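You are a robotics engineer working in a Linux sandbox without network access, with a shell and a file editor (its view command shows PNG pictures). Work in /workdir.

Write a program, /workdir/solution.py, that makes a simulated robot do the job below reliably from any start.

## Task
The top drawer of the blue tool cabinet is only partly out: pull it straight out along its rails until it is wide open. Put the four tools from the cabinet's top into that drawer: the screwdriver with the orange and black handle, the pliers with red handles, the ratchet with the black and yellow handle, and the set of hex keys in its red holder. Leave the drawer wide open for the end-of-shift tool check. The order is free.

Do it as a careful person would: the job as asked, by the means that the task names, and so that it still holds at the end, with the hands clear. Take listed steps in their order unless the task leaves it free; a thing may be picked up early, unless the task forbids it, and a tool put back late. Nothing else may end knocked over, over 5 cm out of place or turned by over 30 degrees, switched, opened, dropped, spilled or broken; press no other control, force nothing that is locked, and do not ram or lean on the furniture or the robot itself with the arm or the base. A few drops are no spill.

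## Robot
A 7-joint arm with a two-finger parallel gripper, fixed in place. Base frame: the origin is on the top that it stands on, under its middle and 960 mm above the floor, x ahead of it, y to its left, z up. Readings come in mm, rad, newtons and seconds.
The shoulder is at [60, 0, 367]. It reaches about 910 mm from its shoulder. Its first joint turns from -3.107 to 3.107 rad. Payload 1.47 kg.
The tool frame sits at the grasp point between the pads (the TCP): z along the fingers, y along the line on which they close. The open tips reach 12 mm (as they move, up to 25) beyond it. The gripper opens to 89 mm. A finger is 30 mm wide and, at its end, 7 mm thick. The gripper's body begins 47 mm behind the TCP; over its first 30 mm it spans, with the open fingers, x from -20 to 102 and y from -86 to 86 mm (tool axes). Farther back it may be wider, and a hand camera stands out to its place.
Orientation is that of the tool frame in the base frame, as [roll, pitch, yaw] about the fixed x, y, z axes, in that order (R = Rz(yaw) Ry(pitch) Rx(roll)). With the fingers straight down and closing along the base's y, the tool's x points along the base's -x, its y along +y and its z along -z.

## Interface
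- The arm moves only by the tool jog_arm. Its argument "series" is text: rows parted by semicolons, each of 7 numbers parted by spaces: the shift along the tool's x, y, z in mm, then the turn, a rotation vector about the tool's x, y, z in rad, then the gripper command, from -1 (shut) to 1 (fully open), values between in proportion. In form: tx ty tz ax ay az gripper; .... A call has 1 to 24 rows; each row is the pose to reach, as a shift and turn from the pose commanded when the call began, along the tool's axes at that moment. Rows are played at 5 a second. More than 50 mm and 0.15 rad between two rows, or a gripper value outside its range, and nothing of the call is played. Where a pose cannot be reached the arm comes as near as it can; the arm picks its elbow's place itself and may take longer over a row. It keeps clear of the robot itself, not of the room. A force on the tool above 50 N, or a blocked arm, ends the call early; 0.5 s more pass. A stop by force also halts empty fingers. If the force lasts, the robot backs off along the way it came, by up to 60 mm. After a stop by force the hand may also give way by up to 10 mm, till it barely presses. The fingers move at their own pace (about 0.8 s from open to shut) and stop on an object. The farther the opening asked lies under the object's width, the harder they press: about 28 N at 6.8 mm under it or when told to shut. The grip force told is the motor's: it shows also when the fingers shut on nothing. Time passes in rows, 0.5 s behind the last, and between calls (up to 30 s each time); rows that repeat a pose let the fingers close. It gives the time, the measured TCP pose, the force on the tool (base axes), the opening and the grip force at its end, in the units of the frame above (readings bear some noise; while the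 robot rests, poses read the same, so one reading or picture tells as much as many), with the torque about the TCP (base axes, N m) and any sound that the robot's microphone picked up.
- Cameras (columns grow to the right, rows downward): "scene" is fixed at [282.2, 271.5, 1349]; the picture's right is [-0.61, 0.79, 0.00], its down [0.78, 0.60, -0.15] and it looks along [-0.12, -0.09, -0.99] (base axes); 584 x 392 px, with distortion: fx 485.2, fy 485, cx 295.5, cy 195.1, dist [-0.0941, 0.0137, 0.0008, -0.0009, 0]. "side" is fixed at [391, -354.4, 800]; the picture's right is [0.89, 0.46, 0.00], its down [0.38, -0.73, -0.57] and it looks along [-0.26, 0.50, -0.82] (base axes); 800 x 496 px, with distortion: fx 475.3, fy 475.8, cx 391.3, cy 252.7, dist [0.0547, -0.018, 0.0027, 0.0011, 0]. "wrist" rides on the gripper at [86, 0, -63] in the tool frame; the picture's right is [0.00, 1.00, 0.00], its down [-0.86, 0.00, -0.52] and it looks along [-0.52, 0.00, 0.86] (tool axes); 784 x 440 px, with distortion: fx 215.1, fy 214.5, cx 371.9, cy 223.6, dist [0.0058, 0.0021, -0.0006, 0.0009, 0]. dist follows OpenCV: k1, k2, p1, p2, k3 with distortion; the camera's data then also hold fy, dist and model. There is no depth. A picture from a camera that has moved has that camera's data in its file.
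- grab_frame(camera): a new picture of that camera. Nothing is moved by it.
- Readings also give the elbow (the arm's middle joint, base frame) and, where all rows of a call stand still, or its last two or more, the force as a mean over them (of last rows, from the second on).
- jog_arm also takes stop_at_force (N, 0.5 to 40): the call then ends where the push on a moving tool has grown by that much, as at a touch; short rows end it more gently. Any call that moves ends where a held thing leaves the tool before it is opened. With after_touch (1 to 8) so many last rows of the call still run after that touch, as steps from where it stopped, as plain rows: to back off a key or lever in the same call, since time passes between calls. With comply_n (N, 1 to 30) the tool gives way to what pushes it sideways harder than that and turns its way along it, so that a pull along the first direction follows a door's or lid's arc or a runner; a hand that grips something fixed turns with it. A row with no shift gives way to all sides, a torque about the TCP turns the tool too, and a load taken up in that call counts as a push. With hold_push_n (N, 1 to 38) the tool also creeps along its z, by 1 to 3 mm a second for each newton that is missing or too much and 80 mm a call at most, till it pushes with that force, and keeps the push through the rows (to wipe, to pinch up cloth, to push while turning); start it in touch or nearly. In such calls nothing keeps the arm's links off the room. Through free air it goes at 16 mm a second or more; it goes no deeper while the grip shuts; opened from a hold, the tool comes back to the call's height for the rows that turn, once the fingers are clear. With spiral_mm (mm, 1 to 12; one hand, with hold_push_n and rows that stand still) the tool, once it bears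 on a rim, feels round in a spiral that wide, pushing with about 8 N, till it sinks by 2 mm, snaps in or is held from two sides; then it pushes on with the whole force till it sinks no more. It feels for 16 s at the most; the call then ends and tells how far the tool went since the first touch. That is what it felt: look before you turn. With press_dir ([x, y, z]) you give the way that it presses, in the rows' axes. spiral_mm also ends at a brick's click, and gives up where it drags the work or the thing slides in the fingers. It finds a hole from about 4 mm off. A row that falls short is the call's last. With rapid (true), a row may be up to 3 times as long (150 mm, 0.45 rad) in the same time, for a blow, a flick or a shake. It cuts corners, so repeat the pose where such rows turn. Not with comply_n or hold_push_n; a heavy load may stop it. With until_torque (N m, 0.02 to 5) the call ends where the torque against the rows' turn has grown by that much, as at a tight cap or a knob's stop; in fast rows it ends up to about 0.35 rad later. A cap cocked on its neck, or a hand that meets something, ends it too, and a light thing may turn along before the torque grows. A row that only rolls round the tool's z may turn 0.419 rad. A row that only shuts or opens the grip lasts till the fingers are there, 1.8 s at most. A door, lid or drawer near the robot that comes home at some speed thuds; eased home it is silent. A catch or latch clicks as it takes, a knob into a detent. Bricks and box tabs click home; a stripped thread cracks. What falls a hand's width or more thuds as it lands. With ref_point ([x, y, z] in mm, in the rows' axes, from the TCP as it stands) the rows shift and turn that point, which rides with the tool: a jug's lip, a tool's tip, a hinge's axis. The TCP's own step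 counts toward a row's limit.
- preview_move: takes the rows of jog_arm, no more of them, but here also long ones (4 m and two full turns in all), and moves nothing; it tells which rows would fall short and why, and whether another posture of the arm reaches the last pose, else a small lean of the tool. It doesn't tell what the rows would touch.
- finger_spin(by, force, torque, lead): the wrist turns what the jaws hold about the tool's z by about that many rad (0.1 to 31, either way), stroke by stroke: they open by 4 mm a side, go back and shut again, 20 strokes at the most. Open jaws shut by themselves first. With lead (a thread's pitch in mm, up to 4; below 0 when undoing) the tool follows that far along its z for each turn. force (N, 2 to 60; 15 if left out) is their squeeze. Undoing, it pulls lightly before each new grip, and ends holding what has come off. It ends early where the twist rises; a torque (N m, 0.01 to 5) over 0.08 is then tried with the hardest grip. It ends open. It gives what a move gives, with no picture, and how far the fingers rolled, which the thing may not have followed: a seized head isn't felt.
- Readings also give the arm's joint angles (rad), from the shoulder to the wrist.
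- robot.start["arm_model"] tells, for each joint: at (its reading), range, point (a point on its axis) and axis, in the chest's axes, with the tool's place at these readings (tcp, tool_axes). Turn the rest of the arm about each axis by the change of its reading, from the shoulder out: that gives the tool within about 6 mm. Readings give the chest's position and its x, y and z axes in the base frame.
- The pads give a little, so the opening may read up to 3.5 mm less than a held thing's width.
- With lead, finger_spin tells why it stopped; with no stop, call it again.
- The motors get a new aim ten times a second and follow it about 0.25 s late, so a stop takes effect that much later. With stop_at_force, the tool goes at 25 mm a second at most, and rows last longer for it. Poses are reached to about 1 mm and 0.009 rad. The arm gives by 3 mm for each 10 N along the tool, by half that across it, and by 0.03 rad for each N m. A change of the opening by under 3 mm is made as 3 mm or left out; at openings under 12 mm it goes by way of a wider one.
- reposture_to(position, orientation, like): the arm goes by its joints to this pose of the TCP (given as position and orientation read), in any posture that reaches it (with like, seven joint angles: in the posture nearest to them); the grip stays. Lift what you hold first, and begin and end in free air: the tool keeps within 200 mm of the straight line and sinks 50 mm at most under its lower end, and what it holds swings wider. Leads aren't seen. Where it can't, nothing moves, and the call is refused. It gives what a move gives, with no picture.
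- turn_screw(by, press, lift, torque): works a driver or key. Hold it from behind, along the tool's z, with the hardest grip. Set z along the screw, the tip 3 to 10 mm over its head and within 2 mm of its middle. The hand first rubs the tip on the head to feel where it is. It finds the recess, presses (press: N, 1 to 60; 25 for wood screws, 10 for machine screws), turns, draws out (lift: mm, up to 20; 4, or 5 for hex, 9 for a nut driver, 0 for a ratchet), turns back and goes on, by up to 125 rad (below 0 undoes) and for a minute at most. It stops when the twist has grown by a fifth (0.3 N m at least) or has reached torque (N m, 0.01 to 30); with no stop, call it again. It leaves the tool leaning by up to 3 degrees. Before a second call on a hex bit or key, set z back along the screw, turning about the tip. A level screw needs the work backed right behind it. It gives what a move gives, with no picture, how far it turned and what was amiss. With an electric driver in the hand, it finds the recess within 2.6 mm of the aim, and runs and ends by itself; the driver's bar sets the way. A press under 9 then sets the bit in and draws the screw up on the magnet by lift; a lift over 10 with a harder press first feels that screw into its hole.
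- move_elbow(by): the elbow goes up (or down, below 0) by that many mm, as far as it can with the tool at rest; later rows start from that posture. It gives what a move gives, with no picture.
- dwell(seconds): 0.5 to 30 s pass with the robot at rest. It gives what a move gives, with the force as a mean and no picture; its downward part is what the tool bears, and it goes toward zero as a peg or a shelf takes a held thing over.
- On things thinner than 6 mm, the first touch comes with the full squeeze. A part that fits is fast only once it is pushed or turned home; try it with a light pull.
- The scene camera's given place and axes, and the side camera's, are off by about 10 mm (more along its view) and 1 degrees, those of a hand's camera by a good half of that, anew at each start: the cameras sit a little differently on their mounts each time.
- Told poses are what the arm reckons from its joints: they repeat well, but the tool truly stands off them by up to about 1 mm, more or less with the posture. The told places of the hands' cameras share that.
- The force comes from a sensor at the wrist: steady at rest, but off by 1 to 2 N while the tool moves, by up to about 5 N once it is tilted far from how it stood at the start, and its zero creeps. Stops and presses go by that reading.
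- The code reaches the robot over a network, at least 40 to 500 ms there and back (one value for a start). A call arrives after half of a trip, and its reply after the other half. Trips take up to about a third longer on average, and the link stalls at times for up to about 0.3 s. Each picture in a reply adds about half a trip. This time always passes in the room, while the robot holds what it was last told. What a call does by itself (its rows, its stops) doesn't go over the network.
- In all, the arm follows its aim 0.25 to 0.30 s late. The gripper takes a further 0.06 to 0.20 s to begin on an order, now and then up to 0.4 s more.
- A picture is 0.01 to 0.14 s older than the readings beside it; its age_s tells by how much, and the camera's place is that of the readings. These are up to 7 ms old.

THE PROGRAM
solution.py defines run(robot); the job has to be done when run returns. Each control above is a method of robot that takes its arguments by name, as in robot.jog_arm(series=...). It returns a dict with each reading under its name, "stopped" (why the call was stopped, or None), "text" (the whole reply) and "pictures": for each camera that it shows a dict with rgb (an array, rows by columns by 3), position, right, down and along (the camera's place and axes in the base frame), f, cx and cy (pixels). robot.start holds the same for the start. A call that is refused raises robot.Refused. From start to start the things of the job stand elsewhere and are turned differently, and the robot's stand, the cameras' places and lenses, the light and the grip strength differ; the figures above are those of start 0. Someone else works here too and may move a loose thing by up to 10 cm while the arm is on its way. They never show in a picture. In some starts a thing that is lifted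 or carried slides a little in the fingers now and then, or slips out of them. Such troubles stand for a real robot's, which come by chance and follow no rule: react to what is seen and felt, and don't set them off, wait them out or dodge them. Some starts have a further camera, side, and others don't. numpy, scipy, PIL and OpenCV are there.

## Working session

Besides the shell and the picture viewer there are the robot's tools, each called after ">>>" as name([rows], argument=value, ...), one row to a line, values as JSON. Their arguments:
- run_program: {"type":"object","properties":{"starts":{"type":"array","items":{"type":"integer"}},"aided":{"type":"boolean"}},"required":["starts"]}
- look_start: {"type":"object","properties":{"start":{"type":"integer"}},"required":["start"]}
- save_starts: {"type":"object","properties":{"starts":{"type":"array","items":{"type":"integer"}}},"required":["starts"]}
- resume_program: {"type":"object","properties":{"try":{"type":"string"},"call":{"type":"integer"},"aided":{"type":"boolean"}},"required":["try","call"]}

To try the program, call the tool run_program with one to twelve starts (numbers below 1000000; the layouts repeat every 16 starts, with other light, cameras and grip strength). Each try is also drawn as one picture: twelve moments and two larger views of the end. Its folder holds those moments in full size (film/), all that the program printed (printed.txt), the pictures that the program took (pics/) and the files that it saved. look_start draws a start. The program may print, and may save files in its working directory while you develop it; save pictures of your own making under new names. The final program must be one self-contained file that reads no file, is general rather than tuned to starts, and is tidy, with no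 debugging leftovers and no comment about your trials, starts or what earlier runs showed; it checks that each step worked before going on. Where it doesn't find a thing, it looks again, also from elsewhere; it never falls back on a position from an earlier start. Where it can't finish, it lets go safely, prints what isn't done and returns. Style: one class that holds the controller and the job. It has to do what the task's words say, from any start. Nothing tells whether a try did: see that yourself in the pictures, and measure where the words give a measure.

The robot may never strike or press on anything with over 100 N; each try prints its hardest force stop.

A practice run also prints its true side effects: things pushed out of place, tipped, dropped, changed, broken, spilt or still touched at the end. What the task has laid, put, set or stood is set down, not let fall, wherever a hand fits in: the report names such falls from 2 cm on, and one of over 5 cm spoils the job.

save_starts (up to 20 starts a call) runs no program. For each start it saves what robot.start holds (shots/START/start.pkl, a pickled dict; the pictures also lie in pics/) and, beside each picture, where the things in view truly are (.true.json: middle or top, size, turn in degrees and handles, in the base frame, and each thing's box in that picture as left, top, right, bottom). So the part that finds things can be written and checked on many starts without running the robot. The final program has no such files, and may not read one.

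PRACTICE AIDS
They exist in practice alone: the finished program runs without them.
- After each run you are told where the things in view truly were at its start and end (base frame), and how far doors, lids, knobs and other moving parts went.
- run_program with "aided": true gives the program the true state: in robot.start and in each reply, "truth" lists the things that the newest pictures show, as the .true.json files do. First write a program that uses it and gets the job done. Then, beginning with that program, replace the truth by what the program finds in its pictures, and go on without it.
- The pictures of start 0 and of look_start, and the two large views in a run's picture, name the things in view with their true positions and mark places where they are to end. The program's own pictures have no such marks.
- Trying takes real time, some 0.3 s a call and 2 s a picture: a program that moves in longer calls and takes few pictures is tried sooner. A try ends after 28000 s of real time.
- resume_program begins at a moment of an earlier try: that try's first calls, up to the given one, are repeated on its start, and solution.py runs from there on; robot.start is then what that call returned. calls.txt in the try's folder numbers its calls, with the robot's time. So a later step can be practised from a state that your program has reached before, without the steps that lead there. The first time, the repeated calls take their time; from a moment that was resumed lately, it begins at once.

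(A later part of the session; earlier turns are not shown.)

```bash
cd /workdir; sed -n 420,960p dev/main.py
```

```text
def find_tool(picture, camera, shape, area, known):
    """The best sighting of a tool in a rectangle of a surface."""
    weights = template(shape, np.array([0, 0, 1000]))
    rough = match(picture, camera, shape, weights, *area, 3, np.radians(np.arange(0, 360, 5)), known)
    return refine(picture, camera, shape, rough.place, known)


def find_tools(picture, camera, names, area, known):
    """Sightings of these tools by name; the clearest is taken first, so that no other is mistaken for it."""
    found = {}
    candidates = [find_tool(picture, camera, shape, area, known) for shape in SHAPES if shape.name in names]
    while candidates and (best := max(candidates, key=lambda sighting: sighting.score)).score > FOUND_SCORE:
        found[best.shape.name] = best
        candidates = [other if distance(other.place, best.place) > 65
                      else find_tool(picture, camera, other.shape, area, [*known, *found.values()])
                      for other in candidates if other.shape.name not in found]
    return found


class DrawerJob:
    """Drives the arm through the job."""

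    def __init__(self, robot):
        self.robot = robot
        self.note(robot.start)
        self.opening = FULLY_OPEN
        self.mount = np.eye(4)
        self.cabinet = None
        self.drawer_out = None
        self.seen = {}
        self.stowed = set()
        self.tries = dict.fromkeys(NAMES, 0)
        self.blocked = []
        self.picked_at = None

    # Moving

    def note(self, reply):
        self.hand = pose(reply["position"], reply["orientation"])
        self.joints = np.array(reply["joint angles"])
        self.width = reply["gripper_width"]
        return reply

    def route(self, *goals, step=40, start=None):
        """Poses in straight lines from the hand through the goals, turning the way that spares the last joint."""
        path, here = [], self.hand if start is None else start
        wound = self.joints[6] / 2 if start is None else 0.0
        yaw = bearing(here) + wrap(twist(here) + wound) - wound
        for goal in goals:
            turn = bearing(goal) + twist(goal) - yaw
            lean = Rotation.from_matrix((inverse(flat(yaw=turn) @ here) @ goal)[:3, :3]).as_rotvec()
            count = int(max(distance(here, goal) / step, (abs(turn) + np.linalg.norm(lean)) / 0.13)) + 1
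            for share in np.arange(1, count + 1) / count:
                point = flat(yaw=share * turn) @ here
                point[:3, :3] = point[:3, :3] @ Rotation.from_rotvec(share * lean).as_matrix()
                point[:3, 3] = here[:3, 3] + share * (goal[:3, 3] - here[:3, 3])
                path.append(point)
            here, yaw = goal, yaw + turn
        return path

    def detour(self, goal, radius=330):
        """Waypoints toward a goal that keep their distance from the arm's base."""
        path = self.route(goal, step=10)
        points = [path[len(path) * fifths // 5] for fifths in range(1, 5)]
        return [drawn_out(point, radius) for point in points] if min(map(reach, points)) < radius else []

    def series(self, path, opening):
        rows, last = [], np.zeros(3)
        for point in path:
            offset = inverse(self.hand) @ point
            turn = Rotation.from_matrix(offset[:3, :3]).as_rotvec()
            last = turn * (1 - 2 * np.pi / np.linalg.norm(turn)) if turn @ last < -1 else turn
            rows.append(" ".join(f"{value:.4f}" for value in (*offset[:3, 3], *last, 2 * opening / FULLY_OPEN - 1)))
        return "; ".join(rows)

    def play(self, path, **options):
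        """Follow a path; returns why the arm stopped early, or None."""
        for first in range(0, len(path), 20):
            series = self.series(path[first:first + 20], self.opening)
            stopped = self.note(self.robot.jog_arm(series=series, **options))["stopped"]
            if stopped or distance(self.hand, path[:first + 20][-1]) > 10:
                return stopped or "out of reach"
        return None

    def move(self, *goals, step=40):
        stopped = self.play(self.route(*goals, step=step))
        if stopped:
            raise Trouble(f"a move ended early ({stopped})")

    def feel(self, goal, force):
        """Go slowly toward a goal; returns whether something stopped the hand on the way."""
        return self.play(self.route(goal, step=8), stop_at_force=force) is not None

    def set_fingers(self, opening):
        self.opening = min(opening, FULLY_OPEN)
        self.play([self.hand])

    def in_reach(self, *goals, opening):
        path = self.route(*goals)
        corners = {len(self.route(*goals[:count + 1])) - 1 for count in range(len(goals))}
        rows = [path[index] for index in sorted(corners | set(range(0, len(path), len(path) // 14 + 1)))]
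        return "would fall short" not in self.robot.preview_move(series=self.series(rows, opening))["text"]

    def straighten(self):
        """Bring the elbow back over the line from the base to the empty hand, which must be in free air."""
        if abs(self.joints[4]) > 0.8:
            self.note(self.robot.move_elbow(by=300))
        if abs(self.joints[2]) > 0.3 or abs(self.joints[4]) > 0.4:
            try:
                self.note(self.robot.reposture_to(
                    position=list(self.hand[:3, 3]),
                    orientation=list(Rotation.from_matrix(self.hand[:3, :3]).as_euler("xyz")),
                    like=[bearing(self.hand), 0.0, 0.0, 2.5, 0.0, 0.7, -twist(self.hand)]))
            except self.robot.Refused as refusal:
                print(f"The arm keeps its posture: {refusal}")

    def go_to_view(self, x, y, z, yaw):
        """Bring the empty hand as near as it gets to a pose high above the cabinet, and take a picture."""
        view = self.cabinet @ fingers_down(x, y, z, yaw)
        if self.hand[2, 3] < 110:
            self.move(drawn_out(at_least(self.hand, 120), 270))
        self.opening = FULLY_OPEN
        if abs(self.joints[4]) > 1.2:
            self.play(self.route(drawn_out(at_least(self.hand, 200), 350)))
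            self.straighten()
        self.play(self.route(*self.detour(view), view))
        if self.hand[2, 3] > 180:
            self.straighten()
        return self.picture()

    # Seeing

    def picture(self, camera="wrist"):
        return self.robot.grab_frame(camera=camera)["pictures"][camera]

    def find_cabinet(self):
        """Guess the cabinet's pose from afar, then measure it with the hand camera from three directions."""
        for camera in ["scene", *self.robot.start["pictures"]]:
            self.cabinet = guess_cabinet(self.picture(camera))
            pictures = [self.go_to_view(215, -215, 220, yaw) for yaw in np.copysign(1.5, self.joints[6]) * np.arange(-1, 2)]
            fit = fit_rim(pictures, self.cabinet)
            if fit:
                self.cabinet, self.mount = fit
                if any(self.measure_drawer(picture) for picture in pictures):
                    return
        raise Trouble("the cabinet and its drawer weren't found")

    def measure_drawer(self, picture):
        """Update how far the drawer's front stands out of the cabinet; returns whether the picture shows it."""
        camera = camera_pose(picture) @ self.mount
        frame = raised(self.cabinet, DRAWER_FRONT_Z)
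        edge = blue_edge(picture, camera, frame, DRAWER_HALF, 20, WIDE_OPEN + 50, -1)[:, 1]
        if len(edge) < 20 or np.sum(np.abs(edge - np.median(edge)) < 3) < max(20, len(edge) / 2):
            return False
        self.drawer_out = np.median(edge)
        return True

    def drawer_is_wide_open(self):
        if not any(self.measure_drawer(self.go_to_view(*view)) for view in DRAWER_VIEWS):
            raise Trouble("the drawer's front can't be seen")
        return self.drawer_out > WIDE_OPEN - 8

    def top_area(self):
        return self.cabinet @ flat(0, -TOP_DEPTH / 2), (TOP_HALF, TOP_DEPTH / 2)

    def drawer_area(self):
        back, front = -30, self.drawer_out - FRONT_THICKNESS
        return self.cabinet @ flat(0, (front + back) / 2, DRAWER_FLOOR_Z), (DRAWER_HALF, (front - back) / 2)

    def spot(self, picture, names, area):
        """Record where the picture shows these tools in an area; returns the names of those it shows."""
        known = [sighting for name, sighting in self.seen.items()
                 if name not in names and abs(sighting.place[2, 3] - area[0][2, 3]) < 1]
        found = find_tools(picture, camera_pose(picture) @ self.mount, names, area, known)
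        self.seen.update(found)
        return set(found)

    def search(self, names, views, area, also=frozenset()):
        """Look from one view after another until all these tools are found; returns the names found."""
        found = set()
        for view in views:
            if not names <= found:
                found |= self.spot(self.go_to_view(*view), (names | also) - found, area)
        return found

    def locate(self, names):
        """Look for tools on the top and then in the drawer, and forget those that show in neither.

        After failed tries the search begins from another view.
        """
        for name in names:
            self.seen.pop(name, None)
        first = max(self.tries[name] for name in names) // 2 % 3
        for count in 2, None:
            self.search(names - set(self.seen), (TOP_VIEWS[first:] + TOP_VIEWS[:first])[:count], self.top_area())
            self.search(names - set(self.seen), DRAWER_VIEWS[:count], self.drawer_area(), also=self.stowed)

    def look_again(self, name, least_score):
        """Measure a tool's place from close by; returns how far that is from where it was last seen."""
        shape, place, _ = self.seen[name]
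        picture = self.picture()
        sighting = refine(picture, camera_pose(picture) @ self.mount, shape, place)
        if sighting.score < least_score:
            raise Trouble(f"the {name} no longer lay where last seen")
        self.seen[name] = sighting
        return distance(place, sighting.place)

    # Planning

    def in_drawer(self, name):
        return name in self.seen and self.seen[name].place[2, 3] < DRAWER_FRONT_Z

    def obstacles(self, but=None):
        """Boxes round the robot's stand, the cabinet, the drawer and the tools, each with room to spare."""
        inner, front = TOP_HALF - RIM_WIDTH, self.drawer_out - FRONT_THICKNESS
        fixed = [((-TOP_HALF, -TOP_DEPTH, -70), (TOP_HALF, 0, -6), 3),
                 ((-TOP_HALF, -RIM_WIDTH, 0), (TOP_HALF, 0, RIM_Z), 2),
                 ((-TOP_HALF, -TOP_DEPTH, 0), (TOP_HALF, RIM_WIDTH - TOP_DEPTH, RIM_Z), 2),
                 ((inner, -TOP_DEPTH, 0), (TOP_HALF, 0, RIM_Z), 2),
                 ((-TOP_HALF, -TOP_DEPTH, 0), (-inner, 0, RIM_Z), 2),
                 ((DRAWER_HALF, 0, -200), (TOP_HALF, front, DRAWER_FRONT_Z), 4),
                 ((-TOP_HALF, 0, -200), (-DRAWER_HALF, front, DRAWER_FRONT_Z), 4),
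                 ((-TOP_HALF, front, -200), (TOP_HALF, self.drawer_out + HANDLE_DEPTH, DRAWER_FRONT_Z), 4)]
        return [box(np.eye(4), *STAND, 12), box(np.eye(4), *STAND_FOOT, 3),
                *(box(self.cabinet, *part) for part in fixed), *self.tool_boxes(but, 2.5)]

    def tool_boxes(self, but, margin):
        return [box(place @ frame, low * (1, 1, 0), high, margin)
                for shape, place, _ in self.seen.values() if shape.name != but
                for _, frame, low, high in bars(shape)]

    def pinches(self, name):
        """Ways to shut on a tool, the plainest first, as (hand, fingertips' height, width, whether it balances).

        The fingertips go right down to the surface, or else stay just high enough to clear the rim.
        """
        shape, place, _ = self.seen[name]
        steep = [roll for roll in (-0.45, -0.25, 0.25, 0.45) if abs(roll) > shape.max_roll]
        options = []
        for spot, flip, pitch, roll, tip_z in itertools.product(
                pinch_spots(shape), (0, np.pi), np.arange(-4, 5) * 0.15,
                (*shape.max_roll * np.linspace(-1, 1, 7), *steep), (1.2, RIM_Z + 3)):
            hand = place @ spot.frame @ pose((0, 0, shape.middle_z), (np.pi + roll, pitch, flip))
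            hand = backed(hand, tip_reach(spot.width) - shape.middle_z)
            if tip_z < spot.height - 10 and easy(hand):
                balanced = spot.central and roll not in steep and tip_z < shape.middle_z - 3
                cost = ((0.3 * abs(spot.frame[0, 3] - shape.balance) / shape.leeway if balanced else 1.3)
                        + abs(pitch) + 2.5 * abs(roll) + tip_z / 40
                        + 0.06 * abs(twist(hand)) + 0.03 * abs(wrap(heading(hand) - heading(self.hand))))
                options.append((cost, hand, tip_z, spot.width, balanced))
        return [option[1:] for option in sorted(options, key=lambda option: option[0])]

    def grasps(self, name):
        """Ways to pinch a tool with the hand clear of everything on its way down, the plainest first."""
        place, boxes = self.seen[name].place, self.obstacles()
        for pinch, tip_z, width, balanced in self.pinches(name):
            for gap, aside in (26, 0), (16, 0), (20, 5), (20, -5), (9, 0):
                outline = hand_outline(width + gap)
                lowest = moved(pinch, np.vstack([outline, hand_outline(min(width, WIDEST_GRIP))]))[:, 2].min()
                hand = raised(pinch, place[2, 3] + tip_z - lowest)
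                shifted = place @ flat(y=aside) @ inverse(place) @ hand
                path = [backed(shifted, length) for length in (0, 12, 25, LIFT)]
                if width + gap < FULLY_OPEN and clearance(sweep(path, outline), boxes) > 0:
                    yield Grasp(shifted, width + gap, width, inverse(hand) @ place, balanced)
                    break

    def choose_grasp(self, name):
        """The plainest grasp that the arm reaches, or None."""
        return next((grasp for grasp in itertools.islice(self.grasps(name), 100)
                     if self.in_reach(viewpoint(grasp.hand), backed(grasp.hand), grasp.hand, backed(grasp.hand),
                                      opening=grasp.opening)), None)

    def holding(self, grasp, x, y, z):
        """The hand's pose that holds a tool at a point of the cabinet's frame, level and parallel to its front."""
        hands = [self.cabinet @ flat(x, y, z, yaw) @ inverse(grasp.tool_in_hand) for yaw in (0, np.pi)]
        return min(hands, key=lambda hand: abs(twist(hand)))

    def free_places(self, name, grasp):
        """Hand poses that lay a gripped tool on the drawer's floor, apart from where any tool lies now."""
        tool = moved(grasp.tool_in_hand, tool_outline(self.seen[name].shape))
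        boxes, taken = self.obstacles(but=name), self.tool_boxes(None, 16) + self.blocked
        for x, behind_front in PLACES:
            end = self.holding(grasp, x, self.drawer_out - behind_front, DRAWER_FLOOR_Z)
            if (clearance(moved(end, tool), taken) > 0
                    and clearance(moved(end, hand_outline(grasp.width + 20)), boxes) > 0):
                yield end

    def carries(self, name, grasp):
        """Ways to a free place in the drawer, as the legs lift, across, down and the pose at the end.

        A tool from the top crosses the rim parallel to it and goes down right behind it, so that it is
        more than LIFT above a surface only briefly and can't fall with one end left on the rim.
        """
        shape = self.seen[name].shape
        load = np.vstack([moved(grasp.tool_in_hand, tool_outline(shape)), hand_outline(grasp.width)])
        boxes, above = self.obstacles(but=name), raised(self.hand, LIFT)

        def clear(start, *goals):
            return clearance(sweep([start, *self.route(*goals, step=15, start=start)], load), boxes) > 0

        def supported(hand):
            x, y, _ = (inverse(self.cabinet) @ hand)[:3, 3]
            return abs(x) < TOP_HALF - 30 and 30 - TOP_DEPTH < y and (y > 0) == (hand[2, 3] < 0)

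        def across(goal):
            turns = [shift @ above for shift in shifts(70, 140)]
            turns = sorted(filter(supported, turns), key=lambda turn: distance(above, turn) + distance(turn, goal))
            ways = [[goal], *([turn, goal] for turn in turns)]
            return itertools.islice((way for way in ways if clear(above, *way)), 2)

        edge = self.holding(grasp, LANE_X, -50, LIFT)
        to_edge = list(across(edge)) if above[2, 3] > 0 else None
        for end in self.free_places(name, grasp):
            low = raised(end, LIFT)
            if to_edge is None:
                yield from (([above], way, [], end) for way in across(low))
            elif to_edge:
                downs = ([self.holding(grasp, LANE_X, y, z + LIFT) for z in (0, DRAWER_FLOOR_Z)] + [low]
                         for y in (90, 115, 145, 180))
                down = next((down for down in downs if clear(edge, *down)), None)
                yield from (([above], way, down, end) for way in to_edge if down)

    def ways_out(self, name, *lengths):
        """Level shifts by these lengths that bring a tool to a free place without running it into anything."""
        shape, place, _ = self.seen[name]
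        tool = moved(place, tool_outline(shape))
        boxes, taken = self.obstacles(but=name), self.tool_boxes(name, 20)
        return [shift for shift in shifts(*lengths)
                if clearance(moved(shift, tool), taken) > 0 and passes(tool, shift, boxes)]

    def slides(self, name, grasp):
        """Ways to slide a pinched tool toward the open part of its surface, as hand poses at the end."""
        place, hand = self.seen[name].place, moved(self.hand, hand_outline(grasp.width + 18))
        middle = self.drawer_area()[0] if self.in_drawer(name) else self.cabinet @ flat(TOP_HALF / 2, -TOP_DEPTH / 2)
        for shift in sorted(self.ways_out(name, 40, 70, 100), key=lambda shift: distance(shift @ place, middle)):
            if easy(shift @ self.hand) and passes(hand, shift, self.obstacles(but=name)):
                yield shift @ self.hand

    def pushes(self, name):
        """Ways to push a tool with the shut fingertips, the farthest from the stand first, as (start, end)."""
        place, fingers, stand = self.seen[name].place, hand_outline(0), flat(*np.mean(STAND, 0))
        boxes, others = self.obstacles(), self.obstacles(but=name)
        for shift in sorted(self.ways_out(name, 60, 100, 140), key=lambda shift: -distance(shift @ place, stand)):
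            way = shift[:3, 3] / np.linalg.norm(shift[:3, 3])
            for lean, turn in itertools.product((0, 0.2, 0.4, 0.6), (0, -0.5, 0.5, -1, 1)):
                hand = backed(pose(place[:3, 3], (np.pi, lean, bearing(place) + turn)), tip_reach(0))
                hand = raised(hand, place[2, 3] + 3 - moved(hand, fingers)[:, 2].min())
                starts = (flat(*-behind * way) @ hand for behind in range(30, 140, 10))
                start = next((start for start in starts
                              if clearance(sweep([start, backed(start)], fingers), boxes) > 3), None)
                if (start is not None and easy(start) and easy(shift @ start)
                        and passes(moved(start, fingers), shift, others)):
                    yield start, shift @ start

    # The job

    def choose_handle_grip(self):
        """Hand poses on the drawer's handle now and past the end of its travel."""
        stand = [box(np.eye(4), *STAND, 60)]
        y = self.drawer_out + (HANDLE_DEPTH - FRONT_THICKNESS) / 2
        for x, yaw in itertools.product((0, 50, 100, 150), (0, np.pi)):
            grip = self.cabinet @ fingers_down(x, y, DRAWER_FRONT_Z - 5, yaw)
            end = self.cabinet @ fingers_down(x, y + WIDE_OPEN + 30 - self.drawer_out, DRAWER_FRONT_Z - 5, yaw)
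            if (max(abs(twist(grip)), abs(twist(end))) < MAX_TWIST
                    and clearance(moved(grip, hand_outline(FULLY_OPEN)), stand) > 0
                    and self.in_reach(raised(grip, 150), grip, end, opening=FULLY_OPEN)):
                return grip, end
        raise Trouble("the drawer's handle is out of reach")

    def open_drawer(self):
        """Pinch the handle and the drawer's front from above and draw them out to the rails' stop."""
        thickness = FRONT_THICKNESS + HANDLE_DEPTH
        for force in 10, 20, 30:
            grip, end = self.choose_handle_grip()
            self.opening = FULLY_OPEN
            self.move(raised(grip, 150), raised(grip, 35))
            if not self.feel(grip, 8):
                self.set_fingers(0)
                if abs(self.width - thickness) < 8:
                    self.feel(end, force)
                self.set_fingers(thickness + 24)
            self.move(raised(self.hand, 100))
            if self.drawer_is_wide_open():
                return
        raise Trouble("the drawer doesn't come wide open")

    def pinch(self, name, grasp):
        """Check a planned grasp from close by and shut the fingers on the tool; returns the grasp taken."""
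        self.opening = FULLY_OPEN
        self.move(viewpoint(grasp.hand))
        if reach(grasp.hand) < 330 and abs(self.joints[2]) > 0.3:
            self.straighten()
        self.look_again(name, NEAR_SCORE)
        grasp = self.choose_grasp(name)
        if grasp is None:
            raise Trouble(f"there was no room to grip the {name}")
        self.set_fingers(grasp.opening)
        self.move(backed(grasp.hand))
        self.feel(grasp.hand, 5)
        if distance(self.hand, grasp.hand) > 5:
            raise Trouble(f"the fingers met something on their way down to the {name}")
        if self.tries[name] < 4 and self.look_again(name, HALF_HIDDEN_SCORE) > self.seen[name].shape.leeway + 10:
            raise Trouble(f"the {name} no longer lay between the fingers")
        self.set_fingers(0)
        self.picked_at = self.hand
        if abs(self.width - grasp.width) > 6:
            raise Trouble(f"the grip on the {name} had the wrong width")
        return grasp

    def let_go(self):
        self.set_fingers(self.width + 18)
        self.picked_at = None
        self.move(backed(self.hand))

    def slide(self, name, grasp):
        """Draw a pinched tool over its surface to where there is more room round it."""
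        for end in itertools.islice(self.slides(name, grasp), 20):
            if self.in_reach(end, opening=grasp.width):
                self.play(self.route(raised(self.hand, 3)))
                self.feel(raised(end, 3), 12)
                self.feel(raised(self.hand, -3), 6)
                self.let_go()
                return
        raise Trouble(f"there was no clear way for the {name}")

    def push(self, name):
        """Push a tool that can't be pinched to where there is more room round it."""
        for start, end in itertools.islice(self.pushes(name), 60):
            if self.in_reach(viewpoint(start), backed(start), start, end, backed(end), opening=0):
                self.move(viewpoint(start))
                self.look_again(name, NEAR_SCORE)
                self.set_fingers(0)
                self.move(backed(start))
                if not self.feel(start, 5):
                    self.feel(end, 12)
                self.move(backed(self.hand))
                return
        raise Trouble(f"there was no room to grip or push the {name}")

    def carry(self, name, grasp):
        """Bring a gripped tool down on the drawer's floor; returns False where there is no way there."""
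        for lift, across, down, end in itertools.islice(self.carries(name, grasp), 12):
            if self.in_reach(*lift, *across, *down, end, opening=grasp.width):
                self.move(*lift, step=12)
                self.move(*across, step=25)
                self.move(*down, step=25)
                touched = self.feel(raised(end, -8), 6)
                if abs(self.width - grasp.width) > 10 or not touched:
                    raise Trouble(f"the {name} slipped")
                if distance(self.hand, end) < 14:
                    return True
                self.blocked.append(box(end @ grasp.tool_in_hand, (0, 0, 0), (0, 0, 0), 20))
                return self.carry(name, grasp)
        return False

    def stow(self, name):
        """Lay a tool in the drawer, or, where it can't be carried from its place, bring it to a better one."""
        grasp = self.choose_grasp(name)
        if grasp is None:
            self.push(name)
            return
        grasp = self.pinch(name, grasp)
        if not (grasp.balanced and self.carry(name, grasp)):
            self.slide(name, grasp)
            return
        self.let_go()
        self.opening = FULLY_OPEN
        self.move(raised(self.hand, 85))
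        if name not in self.spot(self.picture(), self.stowed | {name}, self.drawer_area()):
            raise Trouble(f"the {name} didn't show in the drawer")
        self.stowed.add(name)

    def recover(self):
        """Set down whatever is still held, in the drawer or where it came from, and lift the hand clear."""
        if self.picked_at is not None:
            self.note(self.robot.dwell(seconds=1))
            if self.width > 3 and distance(self.hand, self.picked_at) > 5:
                if self.hand[2, 3] > 0:
                    self.play(self.route(at_least(self.hand, self.picked_at[2, 3] + LIFT),
                                         raised(self.picked_at, LIFT), step=20))
                self.feel(raised(self.hand, -200), 6)
            self.set_fingers(self.width + 18)
            self.picked_at = None
        self.play(self.route(backed(self.hand), step=20))

    def to_do(self):
        return {name for name in NAMES if name not in self.stowed and self.tries[name] < MAX_TRIES}

    def stow_next(self):
        """Find the tools still to do and work on one: the least tried, and of those the nearest to the drawer."""
        names = self.to_do()
        self.locate(names)
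        for name in names - set(self.seen):
            self.tries[name] += 3
        if names & set(self.seen):
            name = min(names & set(self.seen),
                       key=lambda tool: (self.tries[tool], -(inverse(self.cabinet) @ self.seen[tool].place)[1, 3]))
            self.tries[name] += 2 if self.in_drawer(name) else 1
            self.stow(name)

    def stow_tools(self):
        """Go on until a last look shows every tool laid in the drawer, or the tries are used up."""
        for _ in range(len(NAMES) * MAX_TRIES):
            try:
                if self.to_do():
                    self.stow_next()
                else:
                    self.stowed &= self.search(set(NAMES), DRAWER_VIEWS, self.drawer_area())
                    if not self.to_do():
                        return
            except (Trouble, self.robot.Refused) as trouble:
                print(f"Looking again: {trouble}.")
                self.recover()

    def report(self):
        undone = [f"the {name} didn't show in the drawer" if not self.in_drawer(name)
                  else f"the {name} lay in the drawer without having been set down properly"
                  for name in NAMES if name not in self.stowed]
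        if self.drawer_out is None or self.drawer_out < WIDE_OPEN - 8:
            undone.append("the drawer isn't wide open")
        print(f"Not done: {'; '.join(undone)}." if undone else "All four tools lie in the wide open drawer.")

    def run(self):
        try:
            self.find_cabinet()
            self.open_drawer()
            self.stow_tools()
            if not self.drawer_is_wide_open():
                self.open_drawer()
        except (Trouble, self.robot.Refused) as trouble:
            print(f"Stopped: {trouble}.")
            self.recover()
        self.report()


def run(robot):
    DrawerJob(robot).run()
```

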